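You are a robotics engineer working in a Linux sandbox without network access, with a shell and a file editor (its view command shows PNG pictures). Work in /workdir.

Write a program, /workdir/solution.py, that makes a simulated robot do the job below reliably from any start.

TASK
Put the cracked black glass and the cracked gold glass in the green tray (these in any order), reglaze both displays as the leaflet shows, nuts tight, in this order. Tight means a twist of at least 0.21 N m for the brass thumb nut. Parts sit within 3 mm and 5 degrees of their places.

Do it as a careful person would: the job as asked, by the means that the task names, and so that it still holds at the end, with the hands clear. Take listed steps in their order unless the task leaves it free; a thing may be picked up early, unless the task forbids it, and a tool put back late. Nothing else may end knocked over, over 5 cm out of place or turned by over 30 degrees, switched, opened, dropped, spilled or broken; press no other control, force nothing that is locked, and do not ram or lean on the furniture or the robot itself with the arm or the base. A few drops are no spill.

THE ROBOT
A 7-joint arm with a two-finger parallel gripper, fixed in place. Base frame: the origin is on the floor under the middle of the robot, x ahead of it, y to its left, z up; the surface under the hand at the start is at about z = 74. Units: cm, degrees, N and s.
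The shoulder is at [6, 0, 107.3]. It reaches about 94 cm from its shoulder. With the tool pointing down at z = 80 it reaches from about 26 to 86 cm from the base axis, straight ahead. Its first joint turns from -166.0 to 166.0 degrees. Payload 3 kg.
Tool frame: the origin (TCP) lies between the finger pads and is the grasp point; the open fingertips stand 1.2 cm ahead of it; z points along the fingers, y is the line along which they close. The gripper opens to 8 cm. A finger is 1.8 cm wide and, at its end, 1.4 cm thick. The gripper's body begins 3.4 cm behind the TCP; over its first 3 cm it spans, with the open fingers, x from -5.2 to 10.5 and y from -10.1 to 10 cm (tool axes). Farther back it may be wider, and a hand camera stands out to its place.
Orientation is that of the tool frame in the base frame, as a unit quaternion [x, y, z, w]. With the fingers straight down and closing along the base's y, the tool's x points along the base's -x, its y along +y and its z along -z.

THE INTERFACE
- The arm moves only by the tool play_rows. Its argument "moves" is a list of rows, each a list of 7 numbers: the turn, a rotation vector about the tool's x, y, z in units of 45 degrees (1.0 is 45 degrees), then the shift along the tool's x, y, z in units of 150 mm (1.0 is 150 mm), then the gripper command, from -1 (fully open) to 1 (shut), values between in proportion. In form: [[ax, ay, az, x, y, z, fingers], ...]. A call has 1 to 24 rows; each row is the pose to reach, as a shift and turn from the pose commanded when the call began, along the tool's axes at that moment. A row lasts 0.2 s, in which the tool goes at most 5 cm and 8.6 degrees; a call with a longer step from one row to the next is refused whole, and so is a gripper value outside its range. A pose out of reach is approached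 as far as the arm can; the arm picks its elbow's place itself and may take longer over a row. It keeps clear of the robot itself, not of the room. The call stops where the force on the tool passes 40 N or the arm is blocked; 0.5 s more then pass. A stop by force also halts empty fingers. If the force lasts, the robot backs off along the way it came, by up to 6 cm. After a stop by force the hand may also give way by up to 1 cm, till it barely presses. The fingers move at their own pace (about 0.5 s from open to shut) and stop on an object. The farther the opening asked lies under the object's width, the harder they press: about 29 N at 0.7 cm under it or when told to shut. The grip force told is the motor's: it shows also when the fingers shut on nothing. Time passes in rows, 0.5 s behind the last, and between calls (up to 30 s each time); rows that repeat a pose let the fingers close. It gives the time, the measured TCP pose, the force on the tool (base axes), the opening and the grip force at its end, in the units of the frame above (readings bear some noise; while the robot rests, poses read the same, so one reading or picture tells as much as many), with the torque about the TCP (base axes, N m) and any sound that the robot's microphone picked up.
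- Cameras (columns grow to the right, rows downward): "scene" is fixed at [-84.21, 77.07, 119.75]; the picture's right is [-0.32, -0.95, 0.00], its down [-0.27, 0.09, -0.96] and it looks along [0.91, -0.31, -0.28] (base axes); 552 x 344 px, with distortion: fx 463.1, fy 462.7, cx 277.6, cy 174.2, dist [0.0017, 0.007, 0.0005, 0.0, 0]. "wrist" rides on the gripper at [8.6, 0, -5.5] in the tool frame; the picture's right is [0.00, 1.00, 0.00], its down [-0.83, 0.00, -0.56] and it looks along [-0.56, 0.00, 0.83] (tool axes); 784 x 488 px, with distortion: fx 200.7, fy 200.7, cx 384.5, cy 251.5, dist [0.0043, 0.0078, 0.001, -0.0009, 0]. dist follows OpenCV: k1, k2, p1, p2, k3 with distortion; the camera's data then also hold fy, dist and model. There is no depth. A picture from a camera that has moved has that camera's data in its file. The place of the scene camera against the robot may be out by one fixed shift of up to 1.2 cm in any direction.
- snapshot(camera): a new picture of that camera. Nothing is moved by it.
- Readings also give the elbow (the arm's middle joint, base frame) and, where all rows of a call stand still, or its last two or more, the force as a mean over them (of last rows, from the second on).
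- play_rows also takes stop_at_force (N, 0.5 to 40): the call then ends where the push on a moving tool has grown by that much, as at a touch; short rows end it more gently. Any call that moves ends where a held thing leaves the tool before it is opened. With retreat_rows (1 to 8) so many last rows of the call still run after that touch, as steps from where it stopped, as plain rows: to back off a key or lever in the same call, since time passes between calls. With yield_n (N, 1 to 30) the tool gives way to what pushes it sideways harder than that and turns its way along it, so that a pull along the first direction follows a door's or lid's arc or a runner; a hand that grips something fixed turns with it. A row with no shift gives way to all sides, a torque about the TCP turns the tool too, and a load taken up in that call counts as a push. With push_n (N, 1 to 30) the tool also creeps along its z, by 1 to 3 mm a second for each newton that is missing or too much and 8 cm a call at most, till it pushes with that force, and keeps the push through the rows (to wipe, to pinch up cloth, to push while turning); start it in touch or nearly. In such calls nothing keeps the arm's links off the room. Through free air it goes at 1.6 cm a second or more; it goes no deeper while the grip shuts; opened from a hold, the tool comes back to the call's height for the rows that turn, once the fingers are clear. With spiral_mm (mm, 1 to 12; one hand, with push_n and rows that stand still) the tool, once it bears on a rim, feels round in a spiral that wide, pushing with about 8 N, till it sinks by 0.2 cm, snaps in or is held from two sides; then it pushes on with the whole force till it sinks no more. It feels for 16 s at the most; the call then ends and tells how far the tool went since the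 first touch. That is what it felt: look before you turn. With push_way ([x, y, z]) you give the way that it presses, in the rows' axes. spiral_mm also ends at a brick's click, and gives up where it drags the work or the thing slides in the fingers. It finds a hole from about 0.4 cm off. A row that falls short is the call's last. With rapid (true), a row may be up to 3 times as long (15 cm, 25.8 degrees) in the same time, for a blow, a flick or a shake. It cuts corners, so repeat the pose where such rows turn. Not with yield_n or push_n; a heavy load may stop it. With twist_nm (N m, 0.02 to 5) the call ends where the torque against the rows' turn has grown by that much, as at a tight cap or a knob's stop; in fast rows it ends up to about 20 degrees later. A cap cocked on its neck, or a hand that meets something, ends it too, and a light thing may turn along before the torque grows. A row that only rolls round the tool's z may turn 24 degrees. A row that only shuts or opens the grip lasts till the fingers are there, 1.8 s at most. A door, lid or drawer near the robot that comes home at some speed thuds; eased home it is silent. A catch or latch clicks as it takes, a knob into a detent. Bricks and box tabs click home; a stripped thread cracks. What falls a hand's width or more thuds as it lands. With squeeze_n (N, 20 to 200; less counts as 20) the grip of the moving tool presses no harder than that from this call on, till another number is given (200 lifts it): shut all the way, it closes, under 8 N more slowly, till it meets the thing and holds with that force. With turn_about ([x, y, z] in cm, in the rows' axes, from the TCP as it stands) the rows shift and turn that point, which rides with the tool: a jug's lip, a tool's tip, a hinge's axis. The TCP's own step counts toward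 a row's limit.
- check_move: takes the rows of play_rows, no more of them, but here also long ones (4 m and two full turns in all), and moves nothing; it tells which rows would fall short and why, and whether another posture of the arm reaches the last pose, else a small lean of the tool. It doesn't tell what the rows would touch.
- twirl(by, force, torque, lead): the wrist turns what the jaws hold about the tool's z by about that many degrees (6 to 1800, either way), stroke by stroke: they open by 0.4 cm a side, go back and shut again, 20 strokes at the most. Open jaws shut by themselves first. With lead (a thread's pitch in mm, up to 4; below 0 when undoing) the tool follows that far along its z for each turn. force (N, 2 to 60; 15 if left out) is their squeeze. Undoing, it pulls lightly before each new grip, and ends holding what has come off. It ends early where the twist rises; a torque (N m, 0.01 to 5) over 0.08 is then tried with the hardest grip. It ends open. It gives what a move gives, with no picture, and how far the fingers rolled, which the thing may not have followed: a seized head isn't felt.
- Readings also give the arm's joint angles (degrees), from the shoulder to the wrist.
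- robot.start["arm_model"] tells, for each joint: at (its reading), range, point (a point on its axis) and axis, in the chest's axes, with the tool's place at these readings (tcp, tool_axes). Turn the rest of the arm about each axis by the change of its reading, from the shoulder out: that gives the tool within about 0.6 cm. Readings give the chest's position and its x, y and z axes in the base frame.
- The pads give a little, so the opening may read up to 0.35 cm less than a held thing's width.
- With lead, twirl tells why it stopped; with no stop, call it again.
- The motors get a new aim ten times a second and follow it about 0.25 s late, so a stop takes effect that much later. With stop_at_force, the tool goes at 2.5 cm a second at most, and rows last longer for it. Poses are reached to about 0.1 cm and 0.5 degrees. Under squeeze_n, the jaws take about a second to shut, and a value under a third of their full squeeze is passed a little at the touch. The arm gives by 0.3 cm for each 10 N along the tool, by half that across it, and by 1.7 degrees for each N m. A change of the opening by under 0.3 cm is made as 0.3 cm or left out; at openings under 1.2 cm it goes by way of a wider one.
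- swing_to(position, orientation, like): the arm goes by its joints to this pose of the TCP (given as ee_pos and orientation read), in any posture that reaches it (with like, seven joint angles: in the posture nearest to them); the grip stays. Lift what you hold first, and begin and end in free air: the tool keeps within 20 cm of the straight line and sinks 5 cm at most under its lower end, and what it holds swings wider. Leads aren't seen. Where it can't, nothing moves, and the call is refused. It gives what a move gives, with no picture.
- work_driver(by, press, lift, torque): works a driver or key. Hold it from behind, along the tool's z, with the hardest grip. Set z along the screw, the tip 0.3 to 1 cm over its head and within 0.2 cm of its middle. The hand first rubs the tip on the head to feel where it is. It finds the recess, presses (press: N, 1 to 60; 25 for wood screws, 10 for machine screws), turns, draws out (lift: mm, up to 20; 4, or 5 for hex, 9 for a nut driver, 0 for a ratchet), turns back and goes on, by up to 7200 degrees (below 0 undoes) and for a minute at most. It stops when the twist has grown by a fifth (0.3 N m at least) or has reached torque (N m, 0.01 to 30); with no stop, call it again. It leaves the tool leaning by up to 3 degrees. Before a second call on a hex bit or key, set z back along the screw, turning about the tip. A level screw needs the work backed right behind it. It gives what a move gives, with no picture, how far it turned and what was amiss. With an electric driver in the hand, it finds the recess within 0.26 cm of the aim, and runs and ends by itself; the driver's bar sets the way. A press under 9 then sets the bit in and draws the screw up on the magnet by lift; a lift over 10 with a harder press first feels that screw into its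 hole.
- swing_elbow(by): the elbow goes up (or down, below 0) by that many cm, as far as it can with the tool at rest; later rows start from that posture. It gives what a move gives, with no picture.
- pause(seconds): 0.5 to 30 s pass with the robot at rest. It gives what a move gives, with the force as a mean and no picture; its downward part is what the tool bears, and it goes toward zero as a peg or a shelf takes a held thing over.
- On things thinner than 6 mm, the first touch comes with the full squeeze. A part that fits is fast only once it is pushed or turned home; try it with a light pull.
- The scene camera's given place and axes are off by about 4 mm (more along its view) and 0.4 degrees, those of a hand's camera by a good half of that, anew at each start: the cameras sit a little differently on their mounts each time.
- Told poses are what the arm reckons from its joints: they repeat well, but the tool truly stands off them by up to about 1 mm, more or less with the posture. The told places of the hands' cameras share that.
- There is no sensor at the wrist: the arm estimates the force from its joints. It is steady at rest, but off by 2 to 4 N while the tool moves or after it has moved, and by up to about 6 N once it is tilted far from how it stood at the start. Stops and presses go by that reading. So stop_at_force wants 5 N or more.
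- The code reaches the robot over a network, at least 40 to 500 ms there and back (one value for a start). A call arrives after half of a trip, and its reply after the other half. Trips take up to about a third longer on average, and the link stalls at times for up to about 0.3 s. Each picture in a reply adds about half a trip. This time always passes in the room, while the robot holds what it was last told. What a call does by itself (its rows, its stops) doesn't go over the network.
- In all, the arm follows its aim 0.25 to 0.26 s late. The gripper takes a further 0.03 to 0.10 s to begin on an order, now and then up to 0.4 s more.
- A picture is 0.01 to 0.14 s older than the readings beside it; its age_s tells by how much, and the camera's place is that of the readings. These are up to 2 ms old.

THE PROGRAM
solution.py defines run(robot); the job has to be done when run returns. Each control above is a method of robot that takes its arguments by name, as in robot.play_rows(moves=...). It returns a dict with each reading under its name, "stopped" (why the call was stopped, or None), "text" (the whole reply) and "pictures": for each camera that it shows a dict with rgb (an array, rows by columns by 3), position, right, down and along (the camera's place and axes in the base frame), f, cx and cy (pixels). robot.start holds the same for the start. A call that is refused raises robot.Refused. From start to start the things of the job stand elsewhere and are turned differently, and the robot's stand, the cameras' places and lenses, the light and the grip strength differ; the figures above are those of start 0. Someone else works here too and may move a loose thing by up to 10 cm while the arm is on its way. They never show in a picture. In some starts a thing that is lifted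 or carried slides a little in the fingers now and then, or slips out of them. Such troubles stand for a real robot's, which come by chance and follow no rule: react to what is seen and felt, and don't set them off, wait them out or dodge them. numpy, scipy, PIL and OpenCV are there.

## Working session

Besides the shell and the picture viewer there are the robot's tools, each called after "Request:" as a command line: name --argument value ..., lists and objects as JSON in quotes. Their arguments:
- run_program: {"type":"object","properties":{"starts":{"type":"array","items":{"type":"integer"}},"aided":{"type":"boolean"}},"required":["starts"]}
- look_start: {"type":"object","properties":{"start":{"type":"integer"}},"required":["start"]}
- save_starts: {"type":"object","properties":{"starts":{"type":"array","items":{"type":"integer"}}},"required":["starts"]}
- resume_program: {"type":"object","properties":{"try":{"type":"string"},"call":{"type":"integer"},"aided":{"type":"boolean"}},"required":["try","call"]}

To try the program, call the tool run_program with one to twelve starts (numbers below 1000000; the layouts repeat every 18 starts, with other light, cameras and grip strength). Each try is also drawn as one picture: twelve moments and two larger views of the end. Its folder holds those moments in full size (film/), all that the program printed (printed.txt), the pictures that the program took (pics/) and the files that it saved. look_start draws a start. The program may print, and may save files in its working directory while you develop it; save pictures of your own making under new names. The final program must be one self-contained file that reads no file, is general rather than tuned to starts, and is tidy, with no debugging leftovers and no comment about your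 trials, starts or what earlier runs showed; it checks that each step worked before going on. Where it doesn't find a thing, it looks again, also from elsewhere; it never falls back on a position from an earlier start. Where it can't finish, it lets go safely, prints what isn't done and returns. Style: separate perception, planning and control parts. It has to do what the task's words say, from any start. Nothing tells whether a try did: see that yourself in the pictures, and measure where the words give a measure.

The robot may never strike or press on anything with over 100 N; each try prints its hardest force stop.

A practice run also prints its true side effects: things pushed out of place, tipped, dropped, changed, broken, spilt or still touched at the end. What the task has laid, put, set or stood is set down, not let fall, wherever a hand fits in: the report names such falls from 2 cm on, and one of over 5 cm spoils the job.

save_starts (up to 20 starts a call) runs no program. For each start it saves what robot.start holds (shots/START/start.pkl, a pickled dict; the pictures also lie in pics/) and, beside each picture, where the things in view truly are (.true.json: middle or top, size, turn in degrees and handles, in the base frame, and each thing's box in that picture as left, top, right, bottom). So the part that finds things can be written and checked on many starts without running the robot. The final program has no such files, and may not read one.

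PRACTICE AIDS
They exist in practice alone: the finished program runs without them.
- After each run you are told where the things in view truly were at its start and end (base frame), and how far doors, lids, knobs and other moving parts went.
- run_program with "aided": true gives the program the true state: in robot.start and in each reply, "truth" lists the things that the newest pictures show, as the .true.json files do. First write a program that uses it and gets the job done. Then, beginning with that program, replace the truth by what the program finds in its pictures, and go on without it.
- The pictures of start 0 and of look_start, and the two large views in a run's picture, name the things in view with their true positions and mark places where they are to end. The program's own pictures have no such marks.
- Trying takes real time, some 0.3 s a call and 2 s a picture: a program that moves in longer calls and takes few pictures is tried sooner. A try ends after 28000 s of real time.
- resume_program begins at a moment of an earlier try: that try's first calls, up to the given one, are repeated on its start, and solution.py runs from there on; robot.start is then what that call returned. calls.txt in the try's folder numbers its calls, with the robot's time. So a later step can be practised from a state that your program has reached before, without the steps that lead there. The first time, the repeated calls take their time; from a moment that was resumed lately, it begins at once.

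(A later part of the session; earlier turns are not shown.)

Request:
run_program --starts '[1000,1001,1002,1003,1004,1005,1006,1007,1008,1009,1010,1011]'

```text
start 1000: the program ran to its end; ended at 1520 s after 671 calls; force stops 0; side effects: none; picture: runs/100_start1000/film.png
truly, at the start (base frame, cm): cracked black glass middle [61.2, -1.6, 76.8], turned -138.0 degrees; scrap top [70.6, -21.0, 74.4], turned -135.0 degrees; cracked gold glass middle [54.4, -7.8, 76.8], turned -138.0 degrees; bare display middle [60.1, -0.4, 76.6], turned -138.0 degrees; new white glass middle [27.8, -38.1, 76.6], turned -129.0 degrees; orange press pad middle [70.1, 4.7, 76.7], turned -126.0 degrees; black guide bar middle [59.6, -46.6, 74.7], turned 30.0 degrees; bare display middle [53.3, -6.6, 76.6], turned -138.0 degrees; new white glass middle [22.0, -45.2, 76.6], turned -129.0 degrees; orange press pad middle [83.6, -10.9, 76.7], turned -112.0 degrees; black guide bar middle [40.5, -17.3, 74.7], turned 38.0 degrees; clear press plate middle [38.1, -59.5, 75.7], turned -114.0 degrees; brass thumb nut middle [14.5, -47.5, 74.7], turned 155.0 degrees; brass thumb nut middle [18.5, -56.3, 74.7], turned -53.0 degrees; display rest middle [56.7, -3.5, 75.2], turned -138.0 degrees
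truly, at the end (base frame, cm): cracked black glass middle [71.8, -20.0, 74.7], turned -135.0 degrees; scrap top [70.6, -21.0, 74.4], turned -135.0 degrees; cracked gold glass middle [69.7, -22.1, 74.5], turned -135.0 degrees; new white glass middle [50.7, -29.1, 76.9], turned -135.0 degrees; orange press pad middle [50.7, -29.2, 77.2], turned -135.0 degrees; black guide bar middle [52.3, -36.6, 76.7], turned -135.0 degrees; bare display middle [44.8, -35.0, 76.7], turned -135.0 degrees; new white glass middle [44.8, -35.0, 76.9], turned -135.0 degrees; orange press pad middle [44.8, -35.0, 77.2], turned -135.0 degrees; black guide bar middle [43.3, -27.4, 76.7], turned 45.0 degrees; clear press plate middle [47.8, -32.1, 79.2], turned -135.0 degrees; brass thumb nut middle [54.7, -25.0, 79.0], turned -104.0 degrees; brass thumb nut middle [40.8, -38.9, 79.0], turned 18.0 degrees; bonding mould middle [47.8, -32.0, 76.8], turned -135.0 degrees; green tray middle [70.6, -21.0, 75.2], turned -135.0 degrees; display rest middle [56.7, -3.5, 75.2], turned -138.0 degrees
Both displays are reglazed and the nuts are tight.

start 1001: the program ran to its end; ended at 1380 s after 670 calls; force stops 0; side effects: none; picture: runs/100_start1001/film.png
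truly, at the start (base frame, cm): cracked black glass middle [26.9, 65.2, 76.8], turned -41.0 degrees; scrap top [42.2, 74.5, 74.4], turned -47.0 degrees; cracked gold glass middle [33.9, 59.2, 76.8], turned -41.0 degrees; bare display middle [25.9, 63.9, 76.6], turned -41.0 degrees; new white glass middle [52.1, 27.8, 76.6], turned -46.0 degrees; orange press pad middle [9.1, 66.7, 76.7], turned -79.0 degrees; black guide bar middle [57.4, 61.1, 74.7], turned -54.0 degrees; bare display middle [32.9, 58.0, 76.6], turned -41.0 degrees; new white glass middle [58.5, 21.2, 76.6], turned -46.0 degrees; orange press pad middle [24.9, 79.1, 76.7], turned -56.0 degrees; black guide bar middle [37.0, 34.5, 74.7], turned 137.0 degrees; clear press plate middle [75.4, 33.5, 75.7], turned -96.0 degrees; brass thumb nut middle [59.4, 11.2, 74.7], turned -82.0 degrees; brass thumb nut middle [66.2, 19.1, 74.7], turned 50.0 degrees; press pad rest middle [9.1, 66.7, 75.2], turned -79.0 degrees; display rest middle [29.4, 60.9, 75.2], turned -41.0 degrees
truly, at the end (base frame, cm): cracked black glass middle [43.4, 73.5, 74.7], turned 133.0 degrees; scrap top [42.2, 74.5, 74.4], turned -47.0 degrees; cracked gold glass middle [41.3, 75.6, 74.5], turned 133.0 degrees; bare display middle [43.3, 50.8, 76.7], turned -45.0 degrees; new white glass middle [43.3, 50.9, 76.9], turned -45.0 degrees; orange press pad middle [43.3, 50.8, 77.2], turned -45.0 degrees; black guide bar middle [50.8, 52.4, 76.7], turned -45.0 degrees; new white glass middle [49.2, 44.9, 76.9], turned -45.0 degrees; orange press pad middle [49.2, 44.9, 77.2], turned 135.0 degrees; black guide bar middle [41.7, 43.3, 76.7], turned 135.0 degrees; clear press plate middle [46.2, 47.8, 79.2], turned -45.0 degrees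; brass thumb nut middle [53.2, 40.9, 79.0], turned -27.0 degrees; brass thumb nut middle [39.3, 54.8, 79.0], turned 141.0 degrees; bonding mould middle [46.2, 47.8, 76.8], turned -45.0 degrees; display rest middle [29.4, 60.9, 75.2], turned -41.0 degrees; green tray middle [42.2, 74.5, 75.2], turned -47.0 degrees
Both displays are reglazed and the nuts are tight.

start 1002: the program ran to its end; ended at 1308 s after 682 calls; force stops 0; side effects: none; picture: runs/100_start1002/film.png
truly, at the start (base frame, cm): cracked black glass middle [15.3, 60.8, 76.8], turned -46.0 degrees; scrap top [31.1, 66.1, 74.4], turned -72.0 degrees; cracked gold glass middle [21.7, 54.2, 76.8], turned -46.0 degrees; bare display middle [14.2, 59.7, 76.6], turned -46.0 degrees; new white glass middle [55.6, 22.1, 76.6], turned -38.0 degrees; orange press pad middle [8.4, 68.9, 76.7], turned -59.0 degrees; black guide bar middle [55.2, 58.1, 74.7], turned -61.0 degrees; bare display middle [20.6, 53.1, 76.6], turned -46.0 degrees; new white glass middle [62.8, 16.4, 76.6], turned -38.0 degrees; orange press pad middle [21.1, 81.4, 76.7], turned -44.0 degrees; black guide bar middle [28.9, 37.3, 74.7], turned 139.0 degrees; clear press plate middle [70.4, 35.2, 75.7], turned -57.0 degrees; brass thumb nut middle [46.2, 23.5, 74.7], turned 52.0 degrees; brass thumb nut middle [36.4, 20.8, 74.7], turned -86.0 degrees; display rest middle [17.4, 56.4, 75.2], turned -46.0 degrees; press pad rest middle [8.4, 68.9, 75.2], turned -59.0 degrees
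truly, at the end (base frame, cm): cracked black glass middle [31.6, 64.6, 74.7], turned -72.0 degrees; scrap top [31.1, 66.1, 74.4], turned -72.0 degrees; cracked gold glass middle [30.6, 67.5, 74.5], turned -72.0 degrees; new white glass middle [39.7, 47.3, 76.9], turned -46.0 degrees; orange press pad middle [45.6, 41.3, 77.2], turned -45.0 degrees; black guide bar middle [47.2, 48.8, 76.7], turned -45.0 degrees; new white glass middle [45.7, 41.3, 76.9], turned -45.0 degrees; orange press pad middle [39.8, 47.2, 77.2], turned 134.0 degrees; black guide bar middle [38.1, 39.8, 76.7], turned 135.0 degrees; clear press plate middle [42.6, 44.2, 79.2], turned -45.0 degrees; brass thumb nut middle [35.7, 51.2, 79.0], turned 21.0 degrees; brass thumb nut middle [49.6, 37.4, 79.0], turned -126.0 degrees; bonding mould middle [42.6, 44.3, 76.8], turned -45.0 degrees; green tray middle [31.1, 66.1, 75.2], turned -72.0 degrees; display rest middle [17.4, 56.4, 75.2], turned -46.0 degrees; press pad rest middle [8.4, 68.9, 75.2], turned -59.0 degrees
Both displays are reglazed and the nuts are tight.

start 1003: the program ran to its end; ended at 1541 s after 709 calls; force stops 0; side effects: none; picture: runs/100_start1003/film.png
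truly, at the start (base frame, cm): cracked black glass middle [43.1, 34.0, 76.8], turned -87.0 degrees; scrap top [59.9, 27.3, 74.4], turned 88.0 degrees; cracked gold glass middle [43.7, 24.8, 76.8], turned -87.0 degrees; bare display middle [41.5, 33.9, 76.6], turned -87.0 degrees; new white glass middle [46.6, -17.6, 76.6], turned -86.0 degrees; orange press pad middle [38.4, 43.3, 76.7], turned -89.0 degrees; black guide bar middle [65.1, 3.2, 74.7], turned -101.0 degrees; bare display middle [42.1, 24.7, 76.6], turned -87.0 degrees; new white glass middle [47.2, -26.8, 76.6], turned -86.0 degrees; orange press pad middle [56.7, 47.1, 76.7], turned -98.0 degrees; black guide bar middle [33.7, 3.6, 74.7], turned 95.0 degrees; clear press plate middle [68.7, -24.9, 75.7], turned -179.0 degrees; brass thumb nut middle [44.4, -34.9, 74.7], turned 15.0 degrees; brass thumb nut middle [33.9, -20.5, 74.7], turned 90.0 degrees; press pad rest middle [38.4, 43.3, 75.2], turned -89.0 degrees; display rest middle [41.8, 29.3, 75.2], turned -87.0 degrees
truly, at the end (base frame, cm): cracked black glass middle [59.8, 25.8, 74.7], turned -92.0 degrees; scrap top [59.9, 27.3, 74.4], turned 88.0 degrees; cracked gold glass middle [60.0, 28.8, 74.5], turned -92.0 degrees; new white glass middle [51.6, 10.2, 76.9], turned -90.0 degrees; orange press pad middle [51.5, 1.8, 77.2], turned -91.0 degrees; black guide bar middle [57.9, 6.0, 76.7], turned -90.0 degrees; new white glass middle [51.5, 1.8, 76.9], turned -90.0 degrees; orange press pad middle [51.5, 10.3, 77.2], turned -90.0 degrees; black guide bar middle [45.1, 6.1, 76.7], turned 90.0 degrees; clear press plate middle [51.5, 6.1, 79.2], turned -90.0 degrees; brass thumb nut middle [51.5, -3.7, 79.0], turned 82.0 degrees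; brass thumb nut middle [51.5, 15.9, 79.0], turned -136.0 degrees; bonding mould middle [51.5, 6.1, 76.8], turned -90.0 degrees; new glass rest middle [46.9, -22.2, 75.2], turned -86.0 degrees; leaflet middle [81.8, 12.9, 87.3], turned -93.0 degrees; green tray middle [59.9, 27.3, 75.2], turned 88.0 degrees
Both displays are reglazed and the nuts are tight.

start 1004: the program ran to its end; ended at 1293 s after 638 calls; force stops 0; side effects: none; picture: runs/100_start1004/film.png
truly, at the start (base frame, cm): cracked black glass middle [18.1, 50.8, 76.8], turned -43.0 degrees; scrap top [31.6, 60.0, 74.4], turned -45.0 degrees; cracked gold glass middle [24.8, 44.6, 76.8], turned -43.0 degrees; bare display middle [17.0, 49.6, 76.6], turned -43.0 degrees; new white glass middle [56.5, 16.8, 76.6], turned -25.0 degrees; orange press pad middle [9.5, 61.0, 76.7], turned -18.0 degrees; black guide bar middle [51.0, 53.1, 74.7], turned -4.0 degrees; bare display middle [23.7, 43.4, 76.6], turned -43.0 degrees; new white glass middle [64.8, 12.9, 76.6], turned -25.0 degrees; orange press pad middle [21.0, 71.0, 76.7], turned -50.0 degrees; black guide bar middle [28.5, 28.9, 74.7], turned 130.0 degrees; clear press plate middle [71.1, 29.1, 75.7], turned -44.0 degrees; brass thumb nut middle [55.5, 3.4, 74.7], turned 28.0 degrees; brass thumb nut middle [37.8, 14.8, 74.7], turned -63.0 degrees; display rest middle [20.4, 46.5, 75.2], turned -43.0 degrees; press pad rest middle [9.5, 61.0, 75.2], turned -18.0 degrees
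truly, at the end (base frame, cm): cracked black glass middle [30.5, 61.1, 74.7], turned -45.0 degrees; scrap top [31.6, 60.0, 74.4], turned -45.0 degrees; cracked gold glass middle [32.6, 59.0, 74.5], turned -45.0 degrees; new white glass middle [39.5, 40.2, 76.9], turned -45.0 degrees; orange press pad middle [39.7, 40.2, 77.2], turned -44.0 degrees; black guide bar middle [47.2, 41.8, 76.7], turned -45.0 degrees; new white glass middle [45.6, 34.3, 76.9], turned -45.0 degrees; orange press pad middle [45.6, 34.3, 77.2], turned -45.0 degrees; black guide bar middle [38.1, 32.7, 76.7], turned 135.0 degrees; clear press plate middle [42.7, 37.2, 79.2], turned -45.0 degrees; brass thumb nut middle [49.6, 30.3, 79.0], turned 112.0 degrees; brass thumb nut middle [35.7, 44.1, 79.0], turned -90.0 degrees; bonding mould middle [42.7, 37.2, 76.8], turned -45.0 degrees; display rest middle [20.4, 46.5, 75.2], turned -43.0 degrees; green tray middle [31.6, 60.0, 75.2], turned -45.0 degrees; press pad rest middle [21.0, 71.1, 75.2], turned -50.0 degrees
Both displays are reglazed and the nuts are tight.

start 1005: the program ran to its end; ended at 1488 s after 727 calls; force stops 0; side effects: none; picture: runs/100_start1005/film.png
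truly, at the start (base frame, cm): cracked black glass middle [21.6, 59.1, 76.8], turned -47.0 degrees; scrap top [37.6, 66.3, 74.4], turned -45.0 degrees; cracked gold glass middle [27.9, 52.3, 76.8], turned -47.0 degrees; bare display middle [20.4, 58.0, 76.6], turned -47.0 degrees; new white glass middle [53.7, 23.0, 76.6], turned -45.0 degrees; orange press pad middle [16.5, 67.9, 76.7], turned -51.0 degrees; black guide bar middle [62.9, 50.5, 74.7], turned -43.0 degrees; bare display middle [26.7, 51.3, 76.6], turned -47.0 degrees; new white glass middle [60.3, 16.5, 76.6], turned -45.0 degrees; orange press pad middle [31.0, 83.2, 76.7], turned -42.0 degrees; black guide bar middle [38.9, 33.4, 74.7], turned 120.0 degrees; clear press plate middle [77.3, 31.6, 75.7], turned -96.0 degrees; brass thumb nut middle [68.7, 14.7, 74.7], turned 112.0 degrees; brass thumb nut middle [66.9, 7.9, 74.7], turned -60.0 degrees; display rest middle [23.6, 54.6, 75.2], turned -47.0 degrees; press pad rest middle [16.5, 67.9, 75.2], turned -51.0 degrees
truly, at the end (base frame, cm): cracked black glass middle [36.4, 67.4, 74.7], turned -45.0 degrees; scrap top [37.6, 66.3, 74.4], turned -45.0 degrees; cracked gold glass middle [38.6, 65.3, 74.5], turned -45.0 degrees; new white glass middle [46.7, 47.3, 76.9], turned -45.0 degrees; orange press pad middle [52.7, 41.3, 77.2], turned -45.0 degrees; black guide bar middle [54.2, 48.8, 76.7], turned -45.0 degrees; bare display middle [52.6, 41.3, 76.7], turned -45.0 degrees; new white glass middle [52.7, 41.4, 76.9], turned -45.0 degrees; orange press pad middle [46.8, 47.3, 77.2], turned 135.0 degrees; black guide bar middle [45.1, 39.7, 76.7], turned 135.0 degrees; clear press plate middle [49.7, 44.1, 79.2], turned -45.0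 degrees; brass thumb nut middle [42.7, 51.2, 79.0], turned -156.0 degrees; brass thumb nut middle [56.6, 37.3, 79.0], turned 2.0 degrees; bonding mould middle [49.7, 44.3, 76.8], turned -45.0 degrees; new glass rest middle [57.0, 19.8, 75.2], turned -45.0 degrees; leaflet middle [67.1, 72.1, 87.3], turned -37.0 degrees
The black guide bar has slipped from the fingers.
Both displays are reglazed and the nuts are tight.

start 1006: the program ran to its end; ended at 1495 s after 652 calls; force stops 0; side effects: none; picture: runs/100_start1006/film.png
truly, at the start (base frame, cm): cracked black glass middle [9.5, 57.2, 76.8], turned -50.0 degrees; scrap top [25.1, 69.7, 74.4], turned -43.0 degrees; cracked gold glass middle [15.4, 50.1, 76.8], turned -50.0 degrees; bare display middle [8.3, 56.2, 76.6], turned -50.0 degrees; new white glass middle [40.8, 21.0, 76.6], turned -31.0 degrees; orange press pad middle [-0.4, 61.9, 76.7], turned -36.0 degrees; black guide bar middle [49.5, 56.4, 74.7], turned 109.0 degrees; bare display middle [14.2, 49.1, 76.6], turned -50.0 degrees; new white glass middle [48.7, 16.3, 76.6], turned -31.0 degrees; orange press pad middle [9.3, 75.3, 76.7], turned -71.0 degrees; black guide bar middle [28.9, 32.3, 74.7], turned 140.0 degrees; clear press plate middle [61.4, 31.6, 75.7], turned -45.0 degrees; brass thumb nut middle [57.0, 13.2, 74.7], turned -40.0 degrees; brass thumb nut middle [52.6, 9.0, 74.7], turned 116.0 degrees; display rest middle [11.2, 52.6, 75.2], turned -50.0 degrees; press pad rest middle [-0.4, 61.9, 75.2], turned -36.0 degrees
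truly, at the end (base frame, cm): cracked black glass middle [24.2, 70.9, 74.7], turned -44.0 degrees; scrap top [25.1, 69.7, 74.4], turned -43.0 degrees; cracked gold glass middle [26.4, 68.8, 74.5], turned -43.0 degrees; new white glass middle [32.7, 47.3, 76.9], turned -45.0 degrees; orange press pad middle [38.6, 41.3, 77.2], turned -46.0 degrees; black guide bar middle [40.2, 48.8, 76.7], turned -45.0 degrees; new white glass middle [38.6, 41.3, 76.9], turned -45.0 degrees; orange press pad middle [32.8, 47.2, 77.2], turned -46.0 degrees; black guide bar middle [31.0, 39.7, 76.7], turned 135.0 degrees; clear press plate middle [35.6, 44.2, 79.2], turned -45.0 degrees; brass thumb nut middle [28.6, 51.2, 79.0], turned 55.0 degrees; brass thumb nut middle [42.5, 37.3, 79.0], turned -173.0 degrees; bonding mould middle [35.6, 44.3, 76.8], turned -45.0 degrees; display rest middle [11.2, 52.6, 75.2], turned -50.0 degrees; green tray middle [25.1, 69.7, 75.2], turned -43.0 degrees; press pad rest middle [9.3, 75.3, 75.2], turned -71.0 degrees
Both displays are reglazed and the nuts are tight.

start 1007: the program ran to its end; ended at 1153 s after 614 calls; force stops 0; side effects: none; picture: runs/100_start1007/film.png
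truly, at the start (base frame, cm): cracked black glass middle [14.9, 58.5, 76.8], turned -42.0 degrees; scrap top [31.6, 67.1, 74.4], turned -45.0 degrees; cracked gold glass middle [21.7, 52.3, 76.8], turned -42.0 degrees; bare display middle [13.8, 57.3, 76.6], turned -42.0 degrees; new white glass middle [48.6, 24.2, 76.6], turned -45.0 degrees; orange press pad middle [6.1, 64.1, 76.7], turned -53.0 degrees; black guide bar middle [57.3, 54.0, 74.7], turned -68.0 degrees; bare display middle [20.6, 51.2, 76.6], turned -42.0 degrees; new white glass middle [55.2, 17.7, 76.6], turned -45.0 degrees; orange press pad middle [24.9, 81.3, 76.7], turned -32.0 degrees; black guide bar middle [35.1, 32.1, 74.7], turned 136.0 degrees; clear press plate middle [68.6, 33.0, 75.7], turned 90.0 degrees; brass thumb nut middle [42.8, 15.5, 74.7], turned 99.0 degrees; brass thumb nut middle [62.3, 10.6, 74.7], turned 27.0 degrees; display rest middle [17.2, 54.3, 75.2], turned -42.0 degrees; press pad rest middle [6.1, 64.1, 75.2], turned -53.0 degrees
truly, at the end (base frame, cm): cracked black glass middle [30.6, 68.2, 74.7], turned -45.0 degrees; scrap top [31.6, 67.1, 74.4], turned -45.0 degrees; cracked gold glass middle [32.5, 66.1, 74.5], turned -45.0 degrees; new white glass middle [39.8, 47.3, 76.9], turned -45.0 degrees; orange press pad middle [39.8, 47.3, 77.2], turned -46.0 degrees; black guide bar middle [47.3, 48.8, 76.7], turned -45.0 degrees; bare display middle [45.7, 41.3, 76.7], turned -46.0 degrees; new white glass middle [45.7, 41.2, 76.9], turned -45.0 degrees; orange press pad middle [45.7, 41.3, 77.2], turned 134.0 degrees; black guide bar middle [38.2, 39.8, 76.7], turned 134.0 degrees; clear press plate middle [42.7, 44.3, 79.2], turned 135.0 degrees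; brass thumb nut middle [35.8, 51.3, 79.0], turned -137.0 degrees; brass thumb nut middle [49.6, 37.3, 79.0], turned 120.0 degrees; bonding mould middle [42.7, 44.3, 76.8], turned -45.0 degrees; green tray middle [31.6, 67.1, 75.2], turned -45.0 degrees; display rest middle [17.2, 54.3, 75.2], turned -42.0 degrees
Both displays are reglazed and the nuts are tight.

start 1008: the program ran to its end; ended at 1225 s after 653 calls; force stops 0; side effects: none; picture: runs/100_start1008/film.png
truly, at the start (base frame, cm): cracked black glass middle [14.1, 47.9, 76.8], turned -59.0 degrees; scrap top [30.2, 59.8, 74.4], turned 132.0 degrees; cracked gold glass middle [18.8, 40.0, 76.8], turned -59.0 degrees; bare display middle [12.7, 47.1, 76.6], turned -59.0 degrees; new white glass middle [45.7, 15.6, 76.6], turned -53.0 degrees; orange press pad middle [6.8, 56.6, 76.7], turned -20.0 degrees; black guide bar middle [54.4, 40.2, 74.7], turned -30.0 degrees; bare display middle [17.4, 39.2, 76.6], turned -59.0 degrees; new white glass middle [51.3, 8.3, 76.6], turned -53.0 degrees; orange press pad middle [18.6, 67.9, 76.7], turned -56.0 degrees; black guide bar middle [28.2, 21.6, 74.7], turned -55.0 degrees; clear press plate middle [69.1, 22.5, 75.7], turned -36.0 degrees; brass thumb nut middle [65.1, 8.4, 74.7], turned 166.0 degrees; brass thumb nut middle [57.6, -3.7, 74.7], turned 20.0 degrees; bonding mould middle [39.2, 33.7, 76.8], turned -45.0 degrees; leaflet middle [63.4, 59.2, 87.3], turned -44.0 degrees
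truly, at the end (base frame, cm): cracked black glass middle [31.1, 58.7, 74.7], turned -48.0 degrees; scrap top [30.2, 59.8, 74.4], turned 132.0 degrees; cracked gold glass middle [29.2, 60.9, 74.5], turned -48.0 degrees; new white glass middle [36.2, 36.6, 76.9], turned -45.0 degrees; orange press pad middle [42.2, 30.6, 77.2], turned -45.0 degrees; black guide bar middle [43.7, 38.2, 76.7], turned -45.0 degrees; new white glass middle [42.2, 30.6, 76.9], turned -45.0 degrees; orange press pad middle [36.2, 36.6, 77.2], turned -45.0 degrees; black guide bar middle [34.6, 29.1, 76.7], turned 135.0 degrees; clear press plate middle [39.2, 33.6, 79.2], turned -45.0 degrees; brass thumb nut middle [32.2, 40.6, 79.0], turned 174.0 degrees; brass thumb nut middle [46.0, 26.7, 79.0], turned 61.0 degrees; bonding mould middle [39.1, 33.6, 76.8], turned -45.0 degrees; display rest middle [15.1, 43.1, 75.2], turned -59.0 degrees; green tray middle [30.2, 59.8, 75.2], turned 132.0 degrees; press pad rest middle [6.9, 56.6, 75.2], turned -21.0 degrees
Both displays are reglazed and the nuts are tight.

start 1009: the program ran to its end; ended at 1486 s after 651 calls; force stops 0; side effects: none; picture: runs/100_start1009/film.png
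truly, at the start (base frame, cm): cracked black glass middle [9.9, 62.6, 76.8], turned -45.0 degrees; scrap top [28.7, 66.5, 74.4], turned -133.0 degrees; cracked gold glass middle [16.4, 56.1, 76.8], turned -45.0 degrees; bare display middle [8.8, 61.4, 76.6], turned -45.0 degrees; new white glass middle [47.6, 29.9, 76.6], turned -46.0 degrees; orange press pad middle [0.6, 68.1, 76.7], turned -51.0 degrees; black guide bar middle [52.4, 57.9, 74.7], turned 118.0 degrees; bare display middle [15.3, 55.0, 76.6], turned -45.0 degrees; new white glass middle [54.0, 23.2, 76.6], turned -46.0 degrees; orange press pad middle [19.1, 83.7, 76.7], turned -35.0 degrees; black guide bar middle [25.6, 36.8, 74.7], turned 133.0 degrees; clear press plate middle [67.1, 36.1, 75.7], turned -25.0 degrees; brass thumb nut middle [51.0, 9.9, 74.7], turned 57.0 degrees; brass thumb nut middle [57.2, 12.9, 74.7], turned 116.0 degrees; bonding mould middle [39.2, 47.8, 76.8], turned -45.0 degrees; display rest middle [12.1, 58.2, 75.2], turned -45.0 degrees
truly, at the end (base frame, cm): cracked black glass middle [27.8, 65.4, 74.7], turned 47.0 degrees; scrap top [28.7, 66.5, 74.4], turned -133.0 degrees; cracked gold glass middle [29.7, 67.6, 74.5], turned 47.0 degrees; new white glass middle [36.2, 50.8, 76.9], turned -45.0 degrees; orange press pad middle [36.1, 50.8, 77.2], turned -44.0 degrees; black guide bar middle [43.7, 52.4, 76.7], turned -45.0 degrees; new white glass middle [42.1, 44.8, 76.9], turned -45.0 degrees; orange press pad middle [42.2, 44.9, 77.2], turned 135.0 degrees; black guide bar middle [34.7, 43.2, 76.7], turned 135.0 degrees; clear press plate middle [39.2, 47.8, 79.2], turned -45.0 degrees; brass thumb nut middle [32.2, 54.7, 79.0], turned 166.0 degrees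; brass thumb nut middle [46.1, 40.9, 79.0], turned -172.0 degrees; bonding mould middle [39.1, 47.8, 76.8], turned -45.0 degrees; green tray middle [28.7, 66.5, 75.2], turned -133.0 degrees; display rest middle [12.1, 58.2, 75.2], turned -45.0 degrees; press pad rest middle [19.1, 83.7, 75.2], turned -35.0 degrees
Both displays are reglazed and the nuts are tight.

start 1010: the program ran to its end; ended at 1351 s after 670 calls; force stops 0; side effects: none; picture: runs/100_start1010/film.png
truly, at the start (base frame, cm): cracked black glass middle [6.7, 49.7, 76.8], turned -34.0 degrees; scrap top [27.3, 62.1, 74.4], turned -156.0 degrees; cracked gold glass middle [14.2, 44.5, 76.8], turned -34.0 degrees; bare display middle [5.8, 48.4, 76.6], turned -34.0 degrees; new white glass middle [39.5, 15.4, 76.6], turned -53.0 degrees; orange press pad middle [0.5, 56.5, 76.7], turned -42.0 degrees; black guide bar middle [47.3, 49.5, 74.7], turned -81.0 degrees; bare display middle [13.3, 43.2, 76.6], turned -34.0 degrees; new white glass middle [45.0, 8.1, 76.6], turned -53.0 degrees; orange press pad middle [13.2, 71.5, 76.7], turned -37.0 degrees; black guide bar middle [20.4, 30.3, 74.7], turned -16.0 degrees; clear press plate middle [66.1, 25.9, 75.7], turned 150.0 degrees; brass thumb nut middle [57.7, 16.3, 74.7], turned -131.0 degrees; brass thumb nut middle [50.9, 21.1, 74.7], turned 175.0 degrees; display rest middle [9.5, 45.8, 75.2], turned -34.0 degrees; press pad rest middle [0.5, 56.5, 75.2], turned -42.0 degrees
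truly, at the end (base frame, cm): cracked black glass middle [26.0, 61.4, 74.7], turned 24.0 degrees; scrap top [27.3, 62.1, 74.4], turned -156.0 degrees; cracked gold glass middle [28.7, 62.7, 74.5], turned 24.0 degrees; new white glass middle [32.7, 40.1, 76.9], turned -45.0 degrees; orange press pad middle [38.6, 34.2, 77.2], turned -45.0 degrees; black guide bar middle [40.2, 41.7, 76.7], turned -45.0 degrees; new white glass middle [38.7, 34.2, 76.9], turned -45.0 degrees; orange press pad middle [32.7, 40.1, 77.2], turned -45.0 degrees; black guide bar middle [31.2, 32.7, 76.7], turned 135.0 degrees; clear press plate middle [35.6, 37.2, 79.2], turned 135.0 degrees; brass thumb nut middle [42.5, 30.2, 79.0], turned -63.0 degrees; brass thumb nut middle [28.7, 44.1, 79.0], turned -179.0 degrees; bonding mould middle [35.6, 37.2, 76.8], turned -45.0 degrees; green tray middle [27.3, 62.1, 75.2], turned -156.0 degrees; display rest middle [9.5, 45.8, 75.2], turned -34.0 degrees; press pad rest middle [0.5, 56.5, 75.2], turned -42.0 degrees
Both displays are reglazed and the nuts are tight.

start 1011: the program ran to its end; ended at 1323 s after 637 calls; force stops 0; side effects: none; picture: runs/100_start1011/film.png
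truly, at the start (base frame, cm): cracked black glass middle [38.9, 36.4, 76.8], turned -86.0 degrees; scrap top [66.1, 29.1, 74.4], turned -93.0 degrees; cracked gold glass middle [39.6, 27.2, 76.8], turned -86.0 degrees; bare display middle [37.3, 36.2, 76.6], turned -86.0 degrees; new white glass middle [44.0, -15.2, 76.6], turned -85.0 degrees; orange press pad middle [40.3, 46.1, 76.7], turned -108.0 degrees; black guide bar middle [67.6, 5.7, 74.7], turned -108.0 degrees; bare display middle [38.0, 27.1, 76.6], turned -86.0 degrees; new white glass middle [44.7, -24.4, 76.6], turned -85.0 degrees; orange press pad middle [68.0, 47.1, 76.7], turned -101.0 degrees; black guide bar middle [36.2, 6.2, 74.7], turned 108.0 degrees; clear press plate middle [63.8, -22.3, 75.7], turned 112.0 degrees; brass thumb nut middle [33.0, -27.8, 74.7], turned 129.0 degrees; brass thumb nut middle [32.5, -17.7, 74.7], turned 82.0 degrees; bonding mould middle [51.5, 6.1, 76.8], turned -90.0 degrees; new glass rest middle [44.4, -19.8, 75.2], turned -85.0 degrees
truly, at the end (base frame, cm): cracked black glass middle [66.1, 27.6, 74.7], turned -93.0 degrees; scrap top [66.1, 29.1, 74.4], turned -93.0 degrees; cracked gold glass middle [66.2, 30.6, 74.5], turned -93.0 degrees; new white glass middle [51.5, 10.3, 76.9], turned -90.0 degrees; orange press pad middle [51.5, 2.0, 77.2], turned -90.0 degrees; black guide bar middle [57.9, 6.1, 76.7], turned -90.0 degrees; new white glass middle [51.4, 1.9, 76.9], turned -90.0 degrees; orange press pad middle [51.4, 10.3, 77.2], turned 90.0 degrees; black guide bar middle [45.0, 6.1, 76.7], turned 90.0 degrees; clear press plate middle [51.5, 6.2, 79.2], turned 90.0 degrees; brass thumb nut middle [51.4, -3.7, 79.0], turned -149.0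 degrees; brass thumb nut middle [51.4, 15.9, 79.0], turned -148.0 degrees; bonding mould middle [51.4, 6.1, 76.8], turned -90.0 degrees; green tray middle [66.1, 29.1, 75.2], turned -93.0 degrees; display rest middle [37.6, 31.7, 75.2], turned -86.0 degrees; press pad rest middle [40.3, 46.1, 75.2], turned -108.0 degrees
Both displays are reglazed and the nuts are tight.
```

```bash
cd /workdir; cmp solution.py runs/100_start1000/solution.py && echo same; ls runs/100_start1005; cat runs/100_*/printed.txt | sort | uniq -c
python3 - <<'E'
import numpy as np
# true end places from the run report: mould (x,y,yaw); glasses; pads; bars; plate; nuts
R={
1000:((47.8,-32.0,-135),[(50.7,-29.1,-135),(44.8,-35.0,-135)],[(50.7,-29.2,-135),(44.8,-35.0,-135)],[(52.3,-36.6,-135),(43.3,-27.4,45)],(47.8,-32.1,-135)),
1001:((46.2,47.8,-45),[(43.3,50.9,-45),(49.2,44.9,-45)],[(43.3,50.8,-45),(49.2,44.9,135)],[(50.8,52.4,-45),(41.7,43.3,135)],(46.2,47.8,-45)),
1002:((42.6,44.3,-45),[(39.7,47.3,-46),(45.7,41.3,-45)],[(45.6,41.3,-45),(39.8,47.2,134)],[(47.2,48.8,-45),(38.1,39.8,135)],(42.6,44.2,-45)),
1003:((51.5,6.1,-90),[(51.6,10.2,-90),(51.5,1.8,-90)],[(51.5,1.8,-91),(51.5,10.3,-90)],[(57.9,6.0,-90),(45.1,6.1,90)],(51.5,6.1,-90)),
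1004:((42.7,37.2,-45),[(39.5,40.2,-45),(45.6,34.3,-45)],[(39.7,40.2,-44),(45.6,34.3,-45)],[(47.2,41.8,-45),(38.1,32.7,135)],(42.7,37.2,-45)),
1005:((49.7,44.3,-45),[(46.7,47.3,-45),(52.7,41.4,-45)],[(52.7,41.3,-45),(46.8,47.3,135)],[(54.2,48.8,-45),(45.1,39.7,135)],(49.7,44.1,-45)),
1006:((35.6,44.3,-45),[(32.7,47.3,-45),(38.6,41.3,-45)],[(38.6,41.3,-46),(32.8,47.2,-46)],[(40.2,48.8,-45),(31.0,39.7,135)],(35.6,44.2,-45)),
1007:((42.7,44.3,-45),[(39.8,47.3,-45),(45.7,41.2,-45)],[(39.8,47.3,-46),(45.7,41.3,134)],[(47.3,48.8,-45),(38.2,39.8,134)],(42.7,44.3,135)),
1008:((39.1,33.6,-45),[(36.2,36.6,-45),(42.2,30.6,-45)],[(42.2,30.6,-45),(36.2,36.6,-45)],[(43.7,38.2,-45),(34.6,29.1,135)],(39.2,33.6,-45)),
1009:((39.1,47.8,-45),[(36.2,50.8,-45),(42.1,44.8,-45)],[(36.1,50.8,-44),(42.2,44.9,135)],[(43.7,52.4,-45),(34.7,43.2,135)],(39.2,47.8,-45)),
1010:((35.6,37.2,-45),[(32.7,40.1,-45),(38.7,34.2,-45)],[(38.6,34.2,-45),(32.7,40.1,-45)],[(40.2,41.7,-45),(31.2,32.7,135)],(35.6,37.2,135)),
1011:((51.4,6.1,-90),[(51.5,10.3,-90),(51.4,1.9,-90)],[(51.5,2.0,-90),(51.4,10.3,90)],[(57.9,6.1,-90),(45.0,6.1,90)],(51.5,6.2,90))}
for s,(m,g,p,b,pl) in R.items():
    c,n=np.cos(np.radians(m[2])),np.sin(np.radians(m[2])); T=np.array([[c,n],[-n,c]])
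    def off(q,t): d=abs(T@(np.array(q[:2])-m[:2])); return np.hypot(*(d-t)),abs((q[2]-m[2]+90)%180-90)
    o=np.array([off(q,(4.2,0)) for q in g+p]+[off(q,(0,6.4)) for q in b]+[off(pl,(0,0))]); print(s,'worst mm %.1f, deg %.0f'%(10*o[:,0].max(),o[:,1].max()))
E
```

```text
same
calls.txt
film
film.png
pics
printed.txt
solution.py
     12 Both displays are reglazed and the nuts are tight.
      1 The black guide bar has slipped from the fingers.
1000 worst mm 1.8, deg 0
1001 worst mm 1.5, deg 0
1002 worst mm 1.8, deg 1
1003 worst mm 1.4, deg 1
1004 worst mm 2.3, deg 1
1005 worst mm 2.0, deg 0
1006 worst mm 1.8, deg 1
1007 worst mm 1.3, deg 1
1008 worst mm 1.3, deg 0
1009 worst mm 1.5, deg 1
1010 worst mm 1.3, deg 0
1011 worst mm 1.4, deg 0
```

View /workdir/runs/100_start1005/film.png

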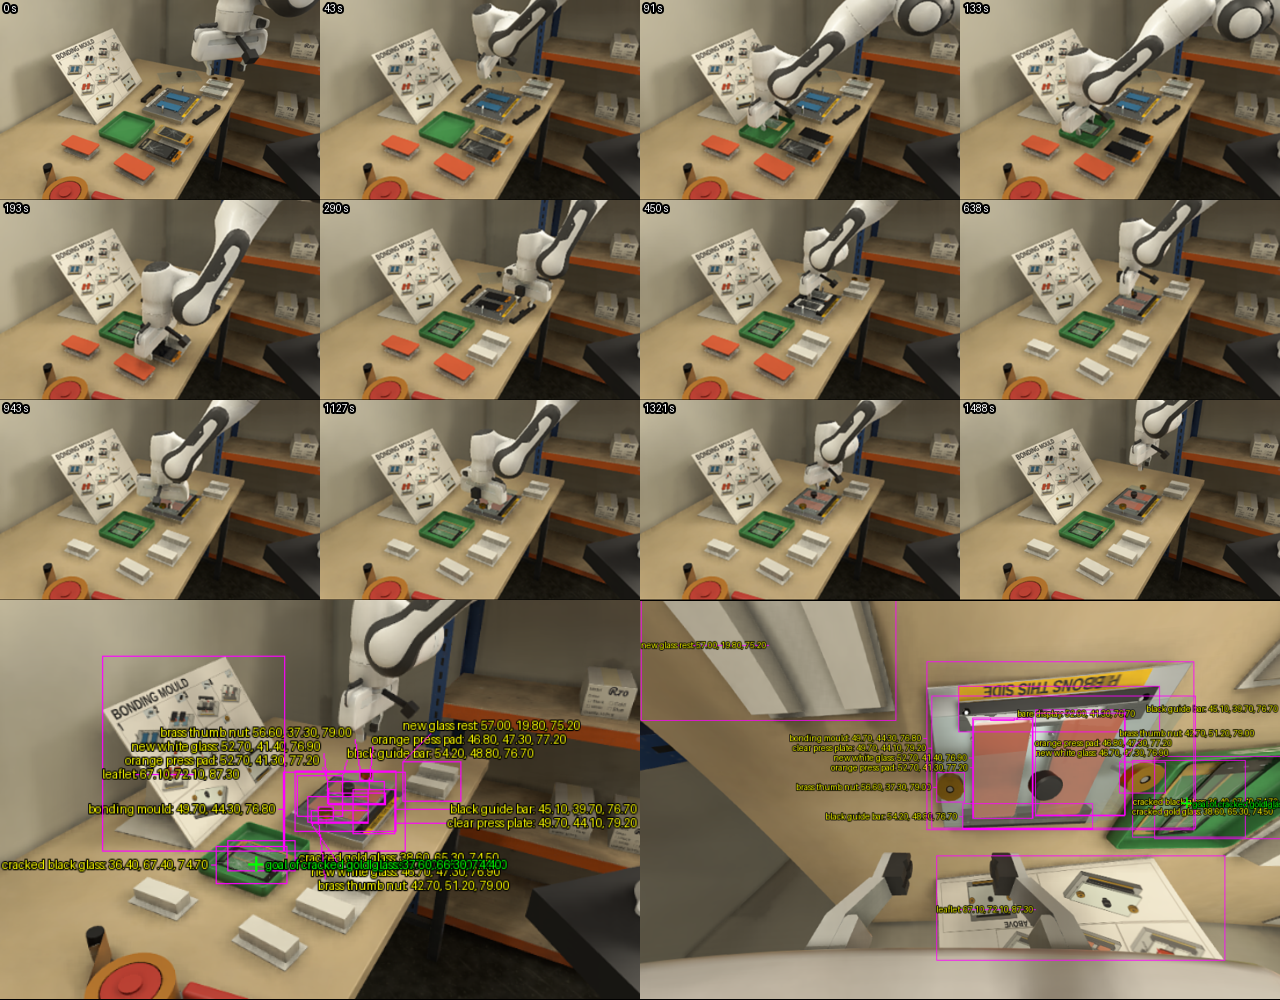

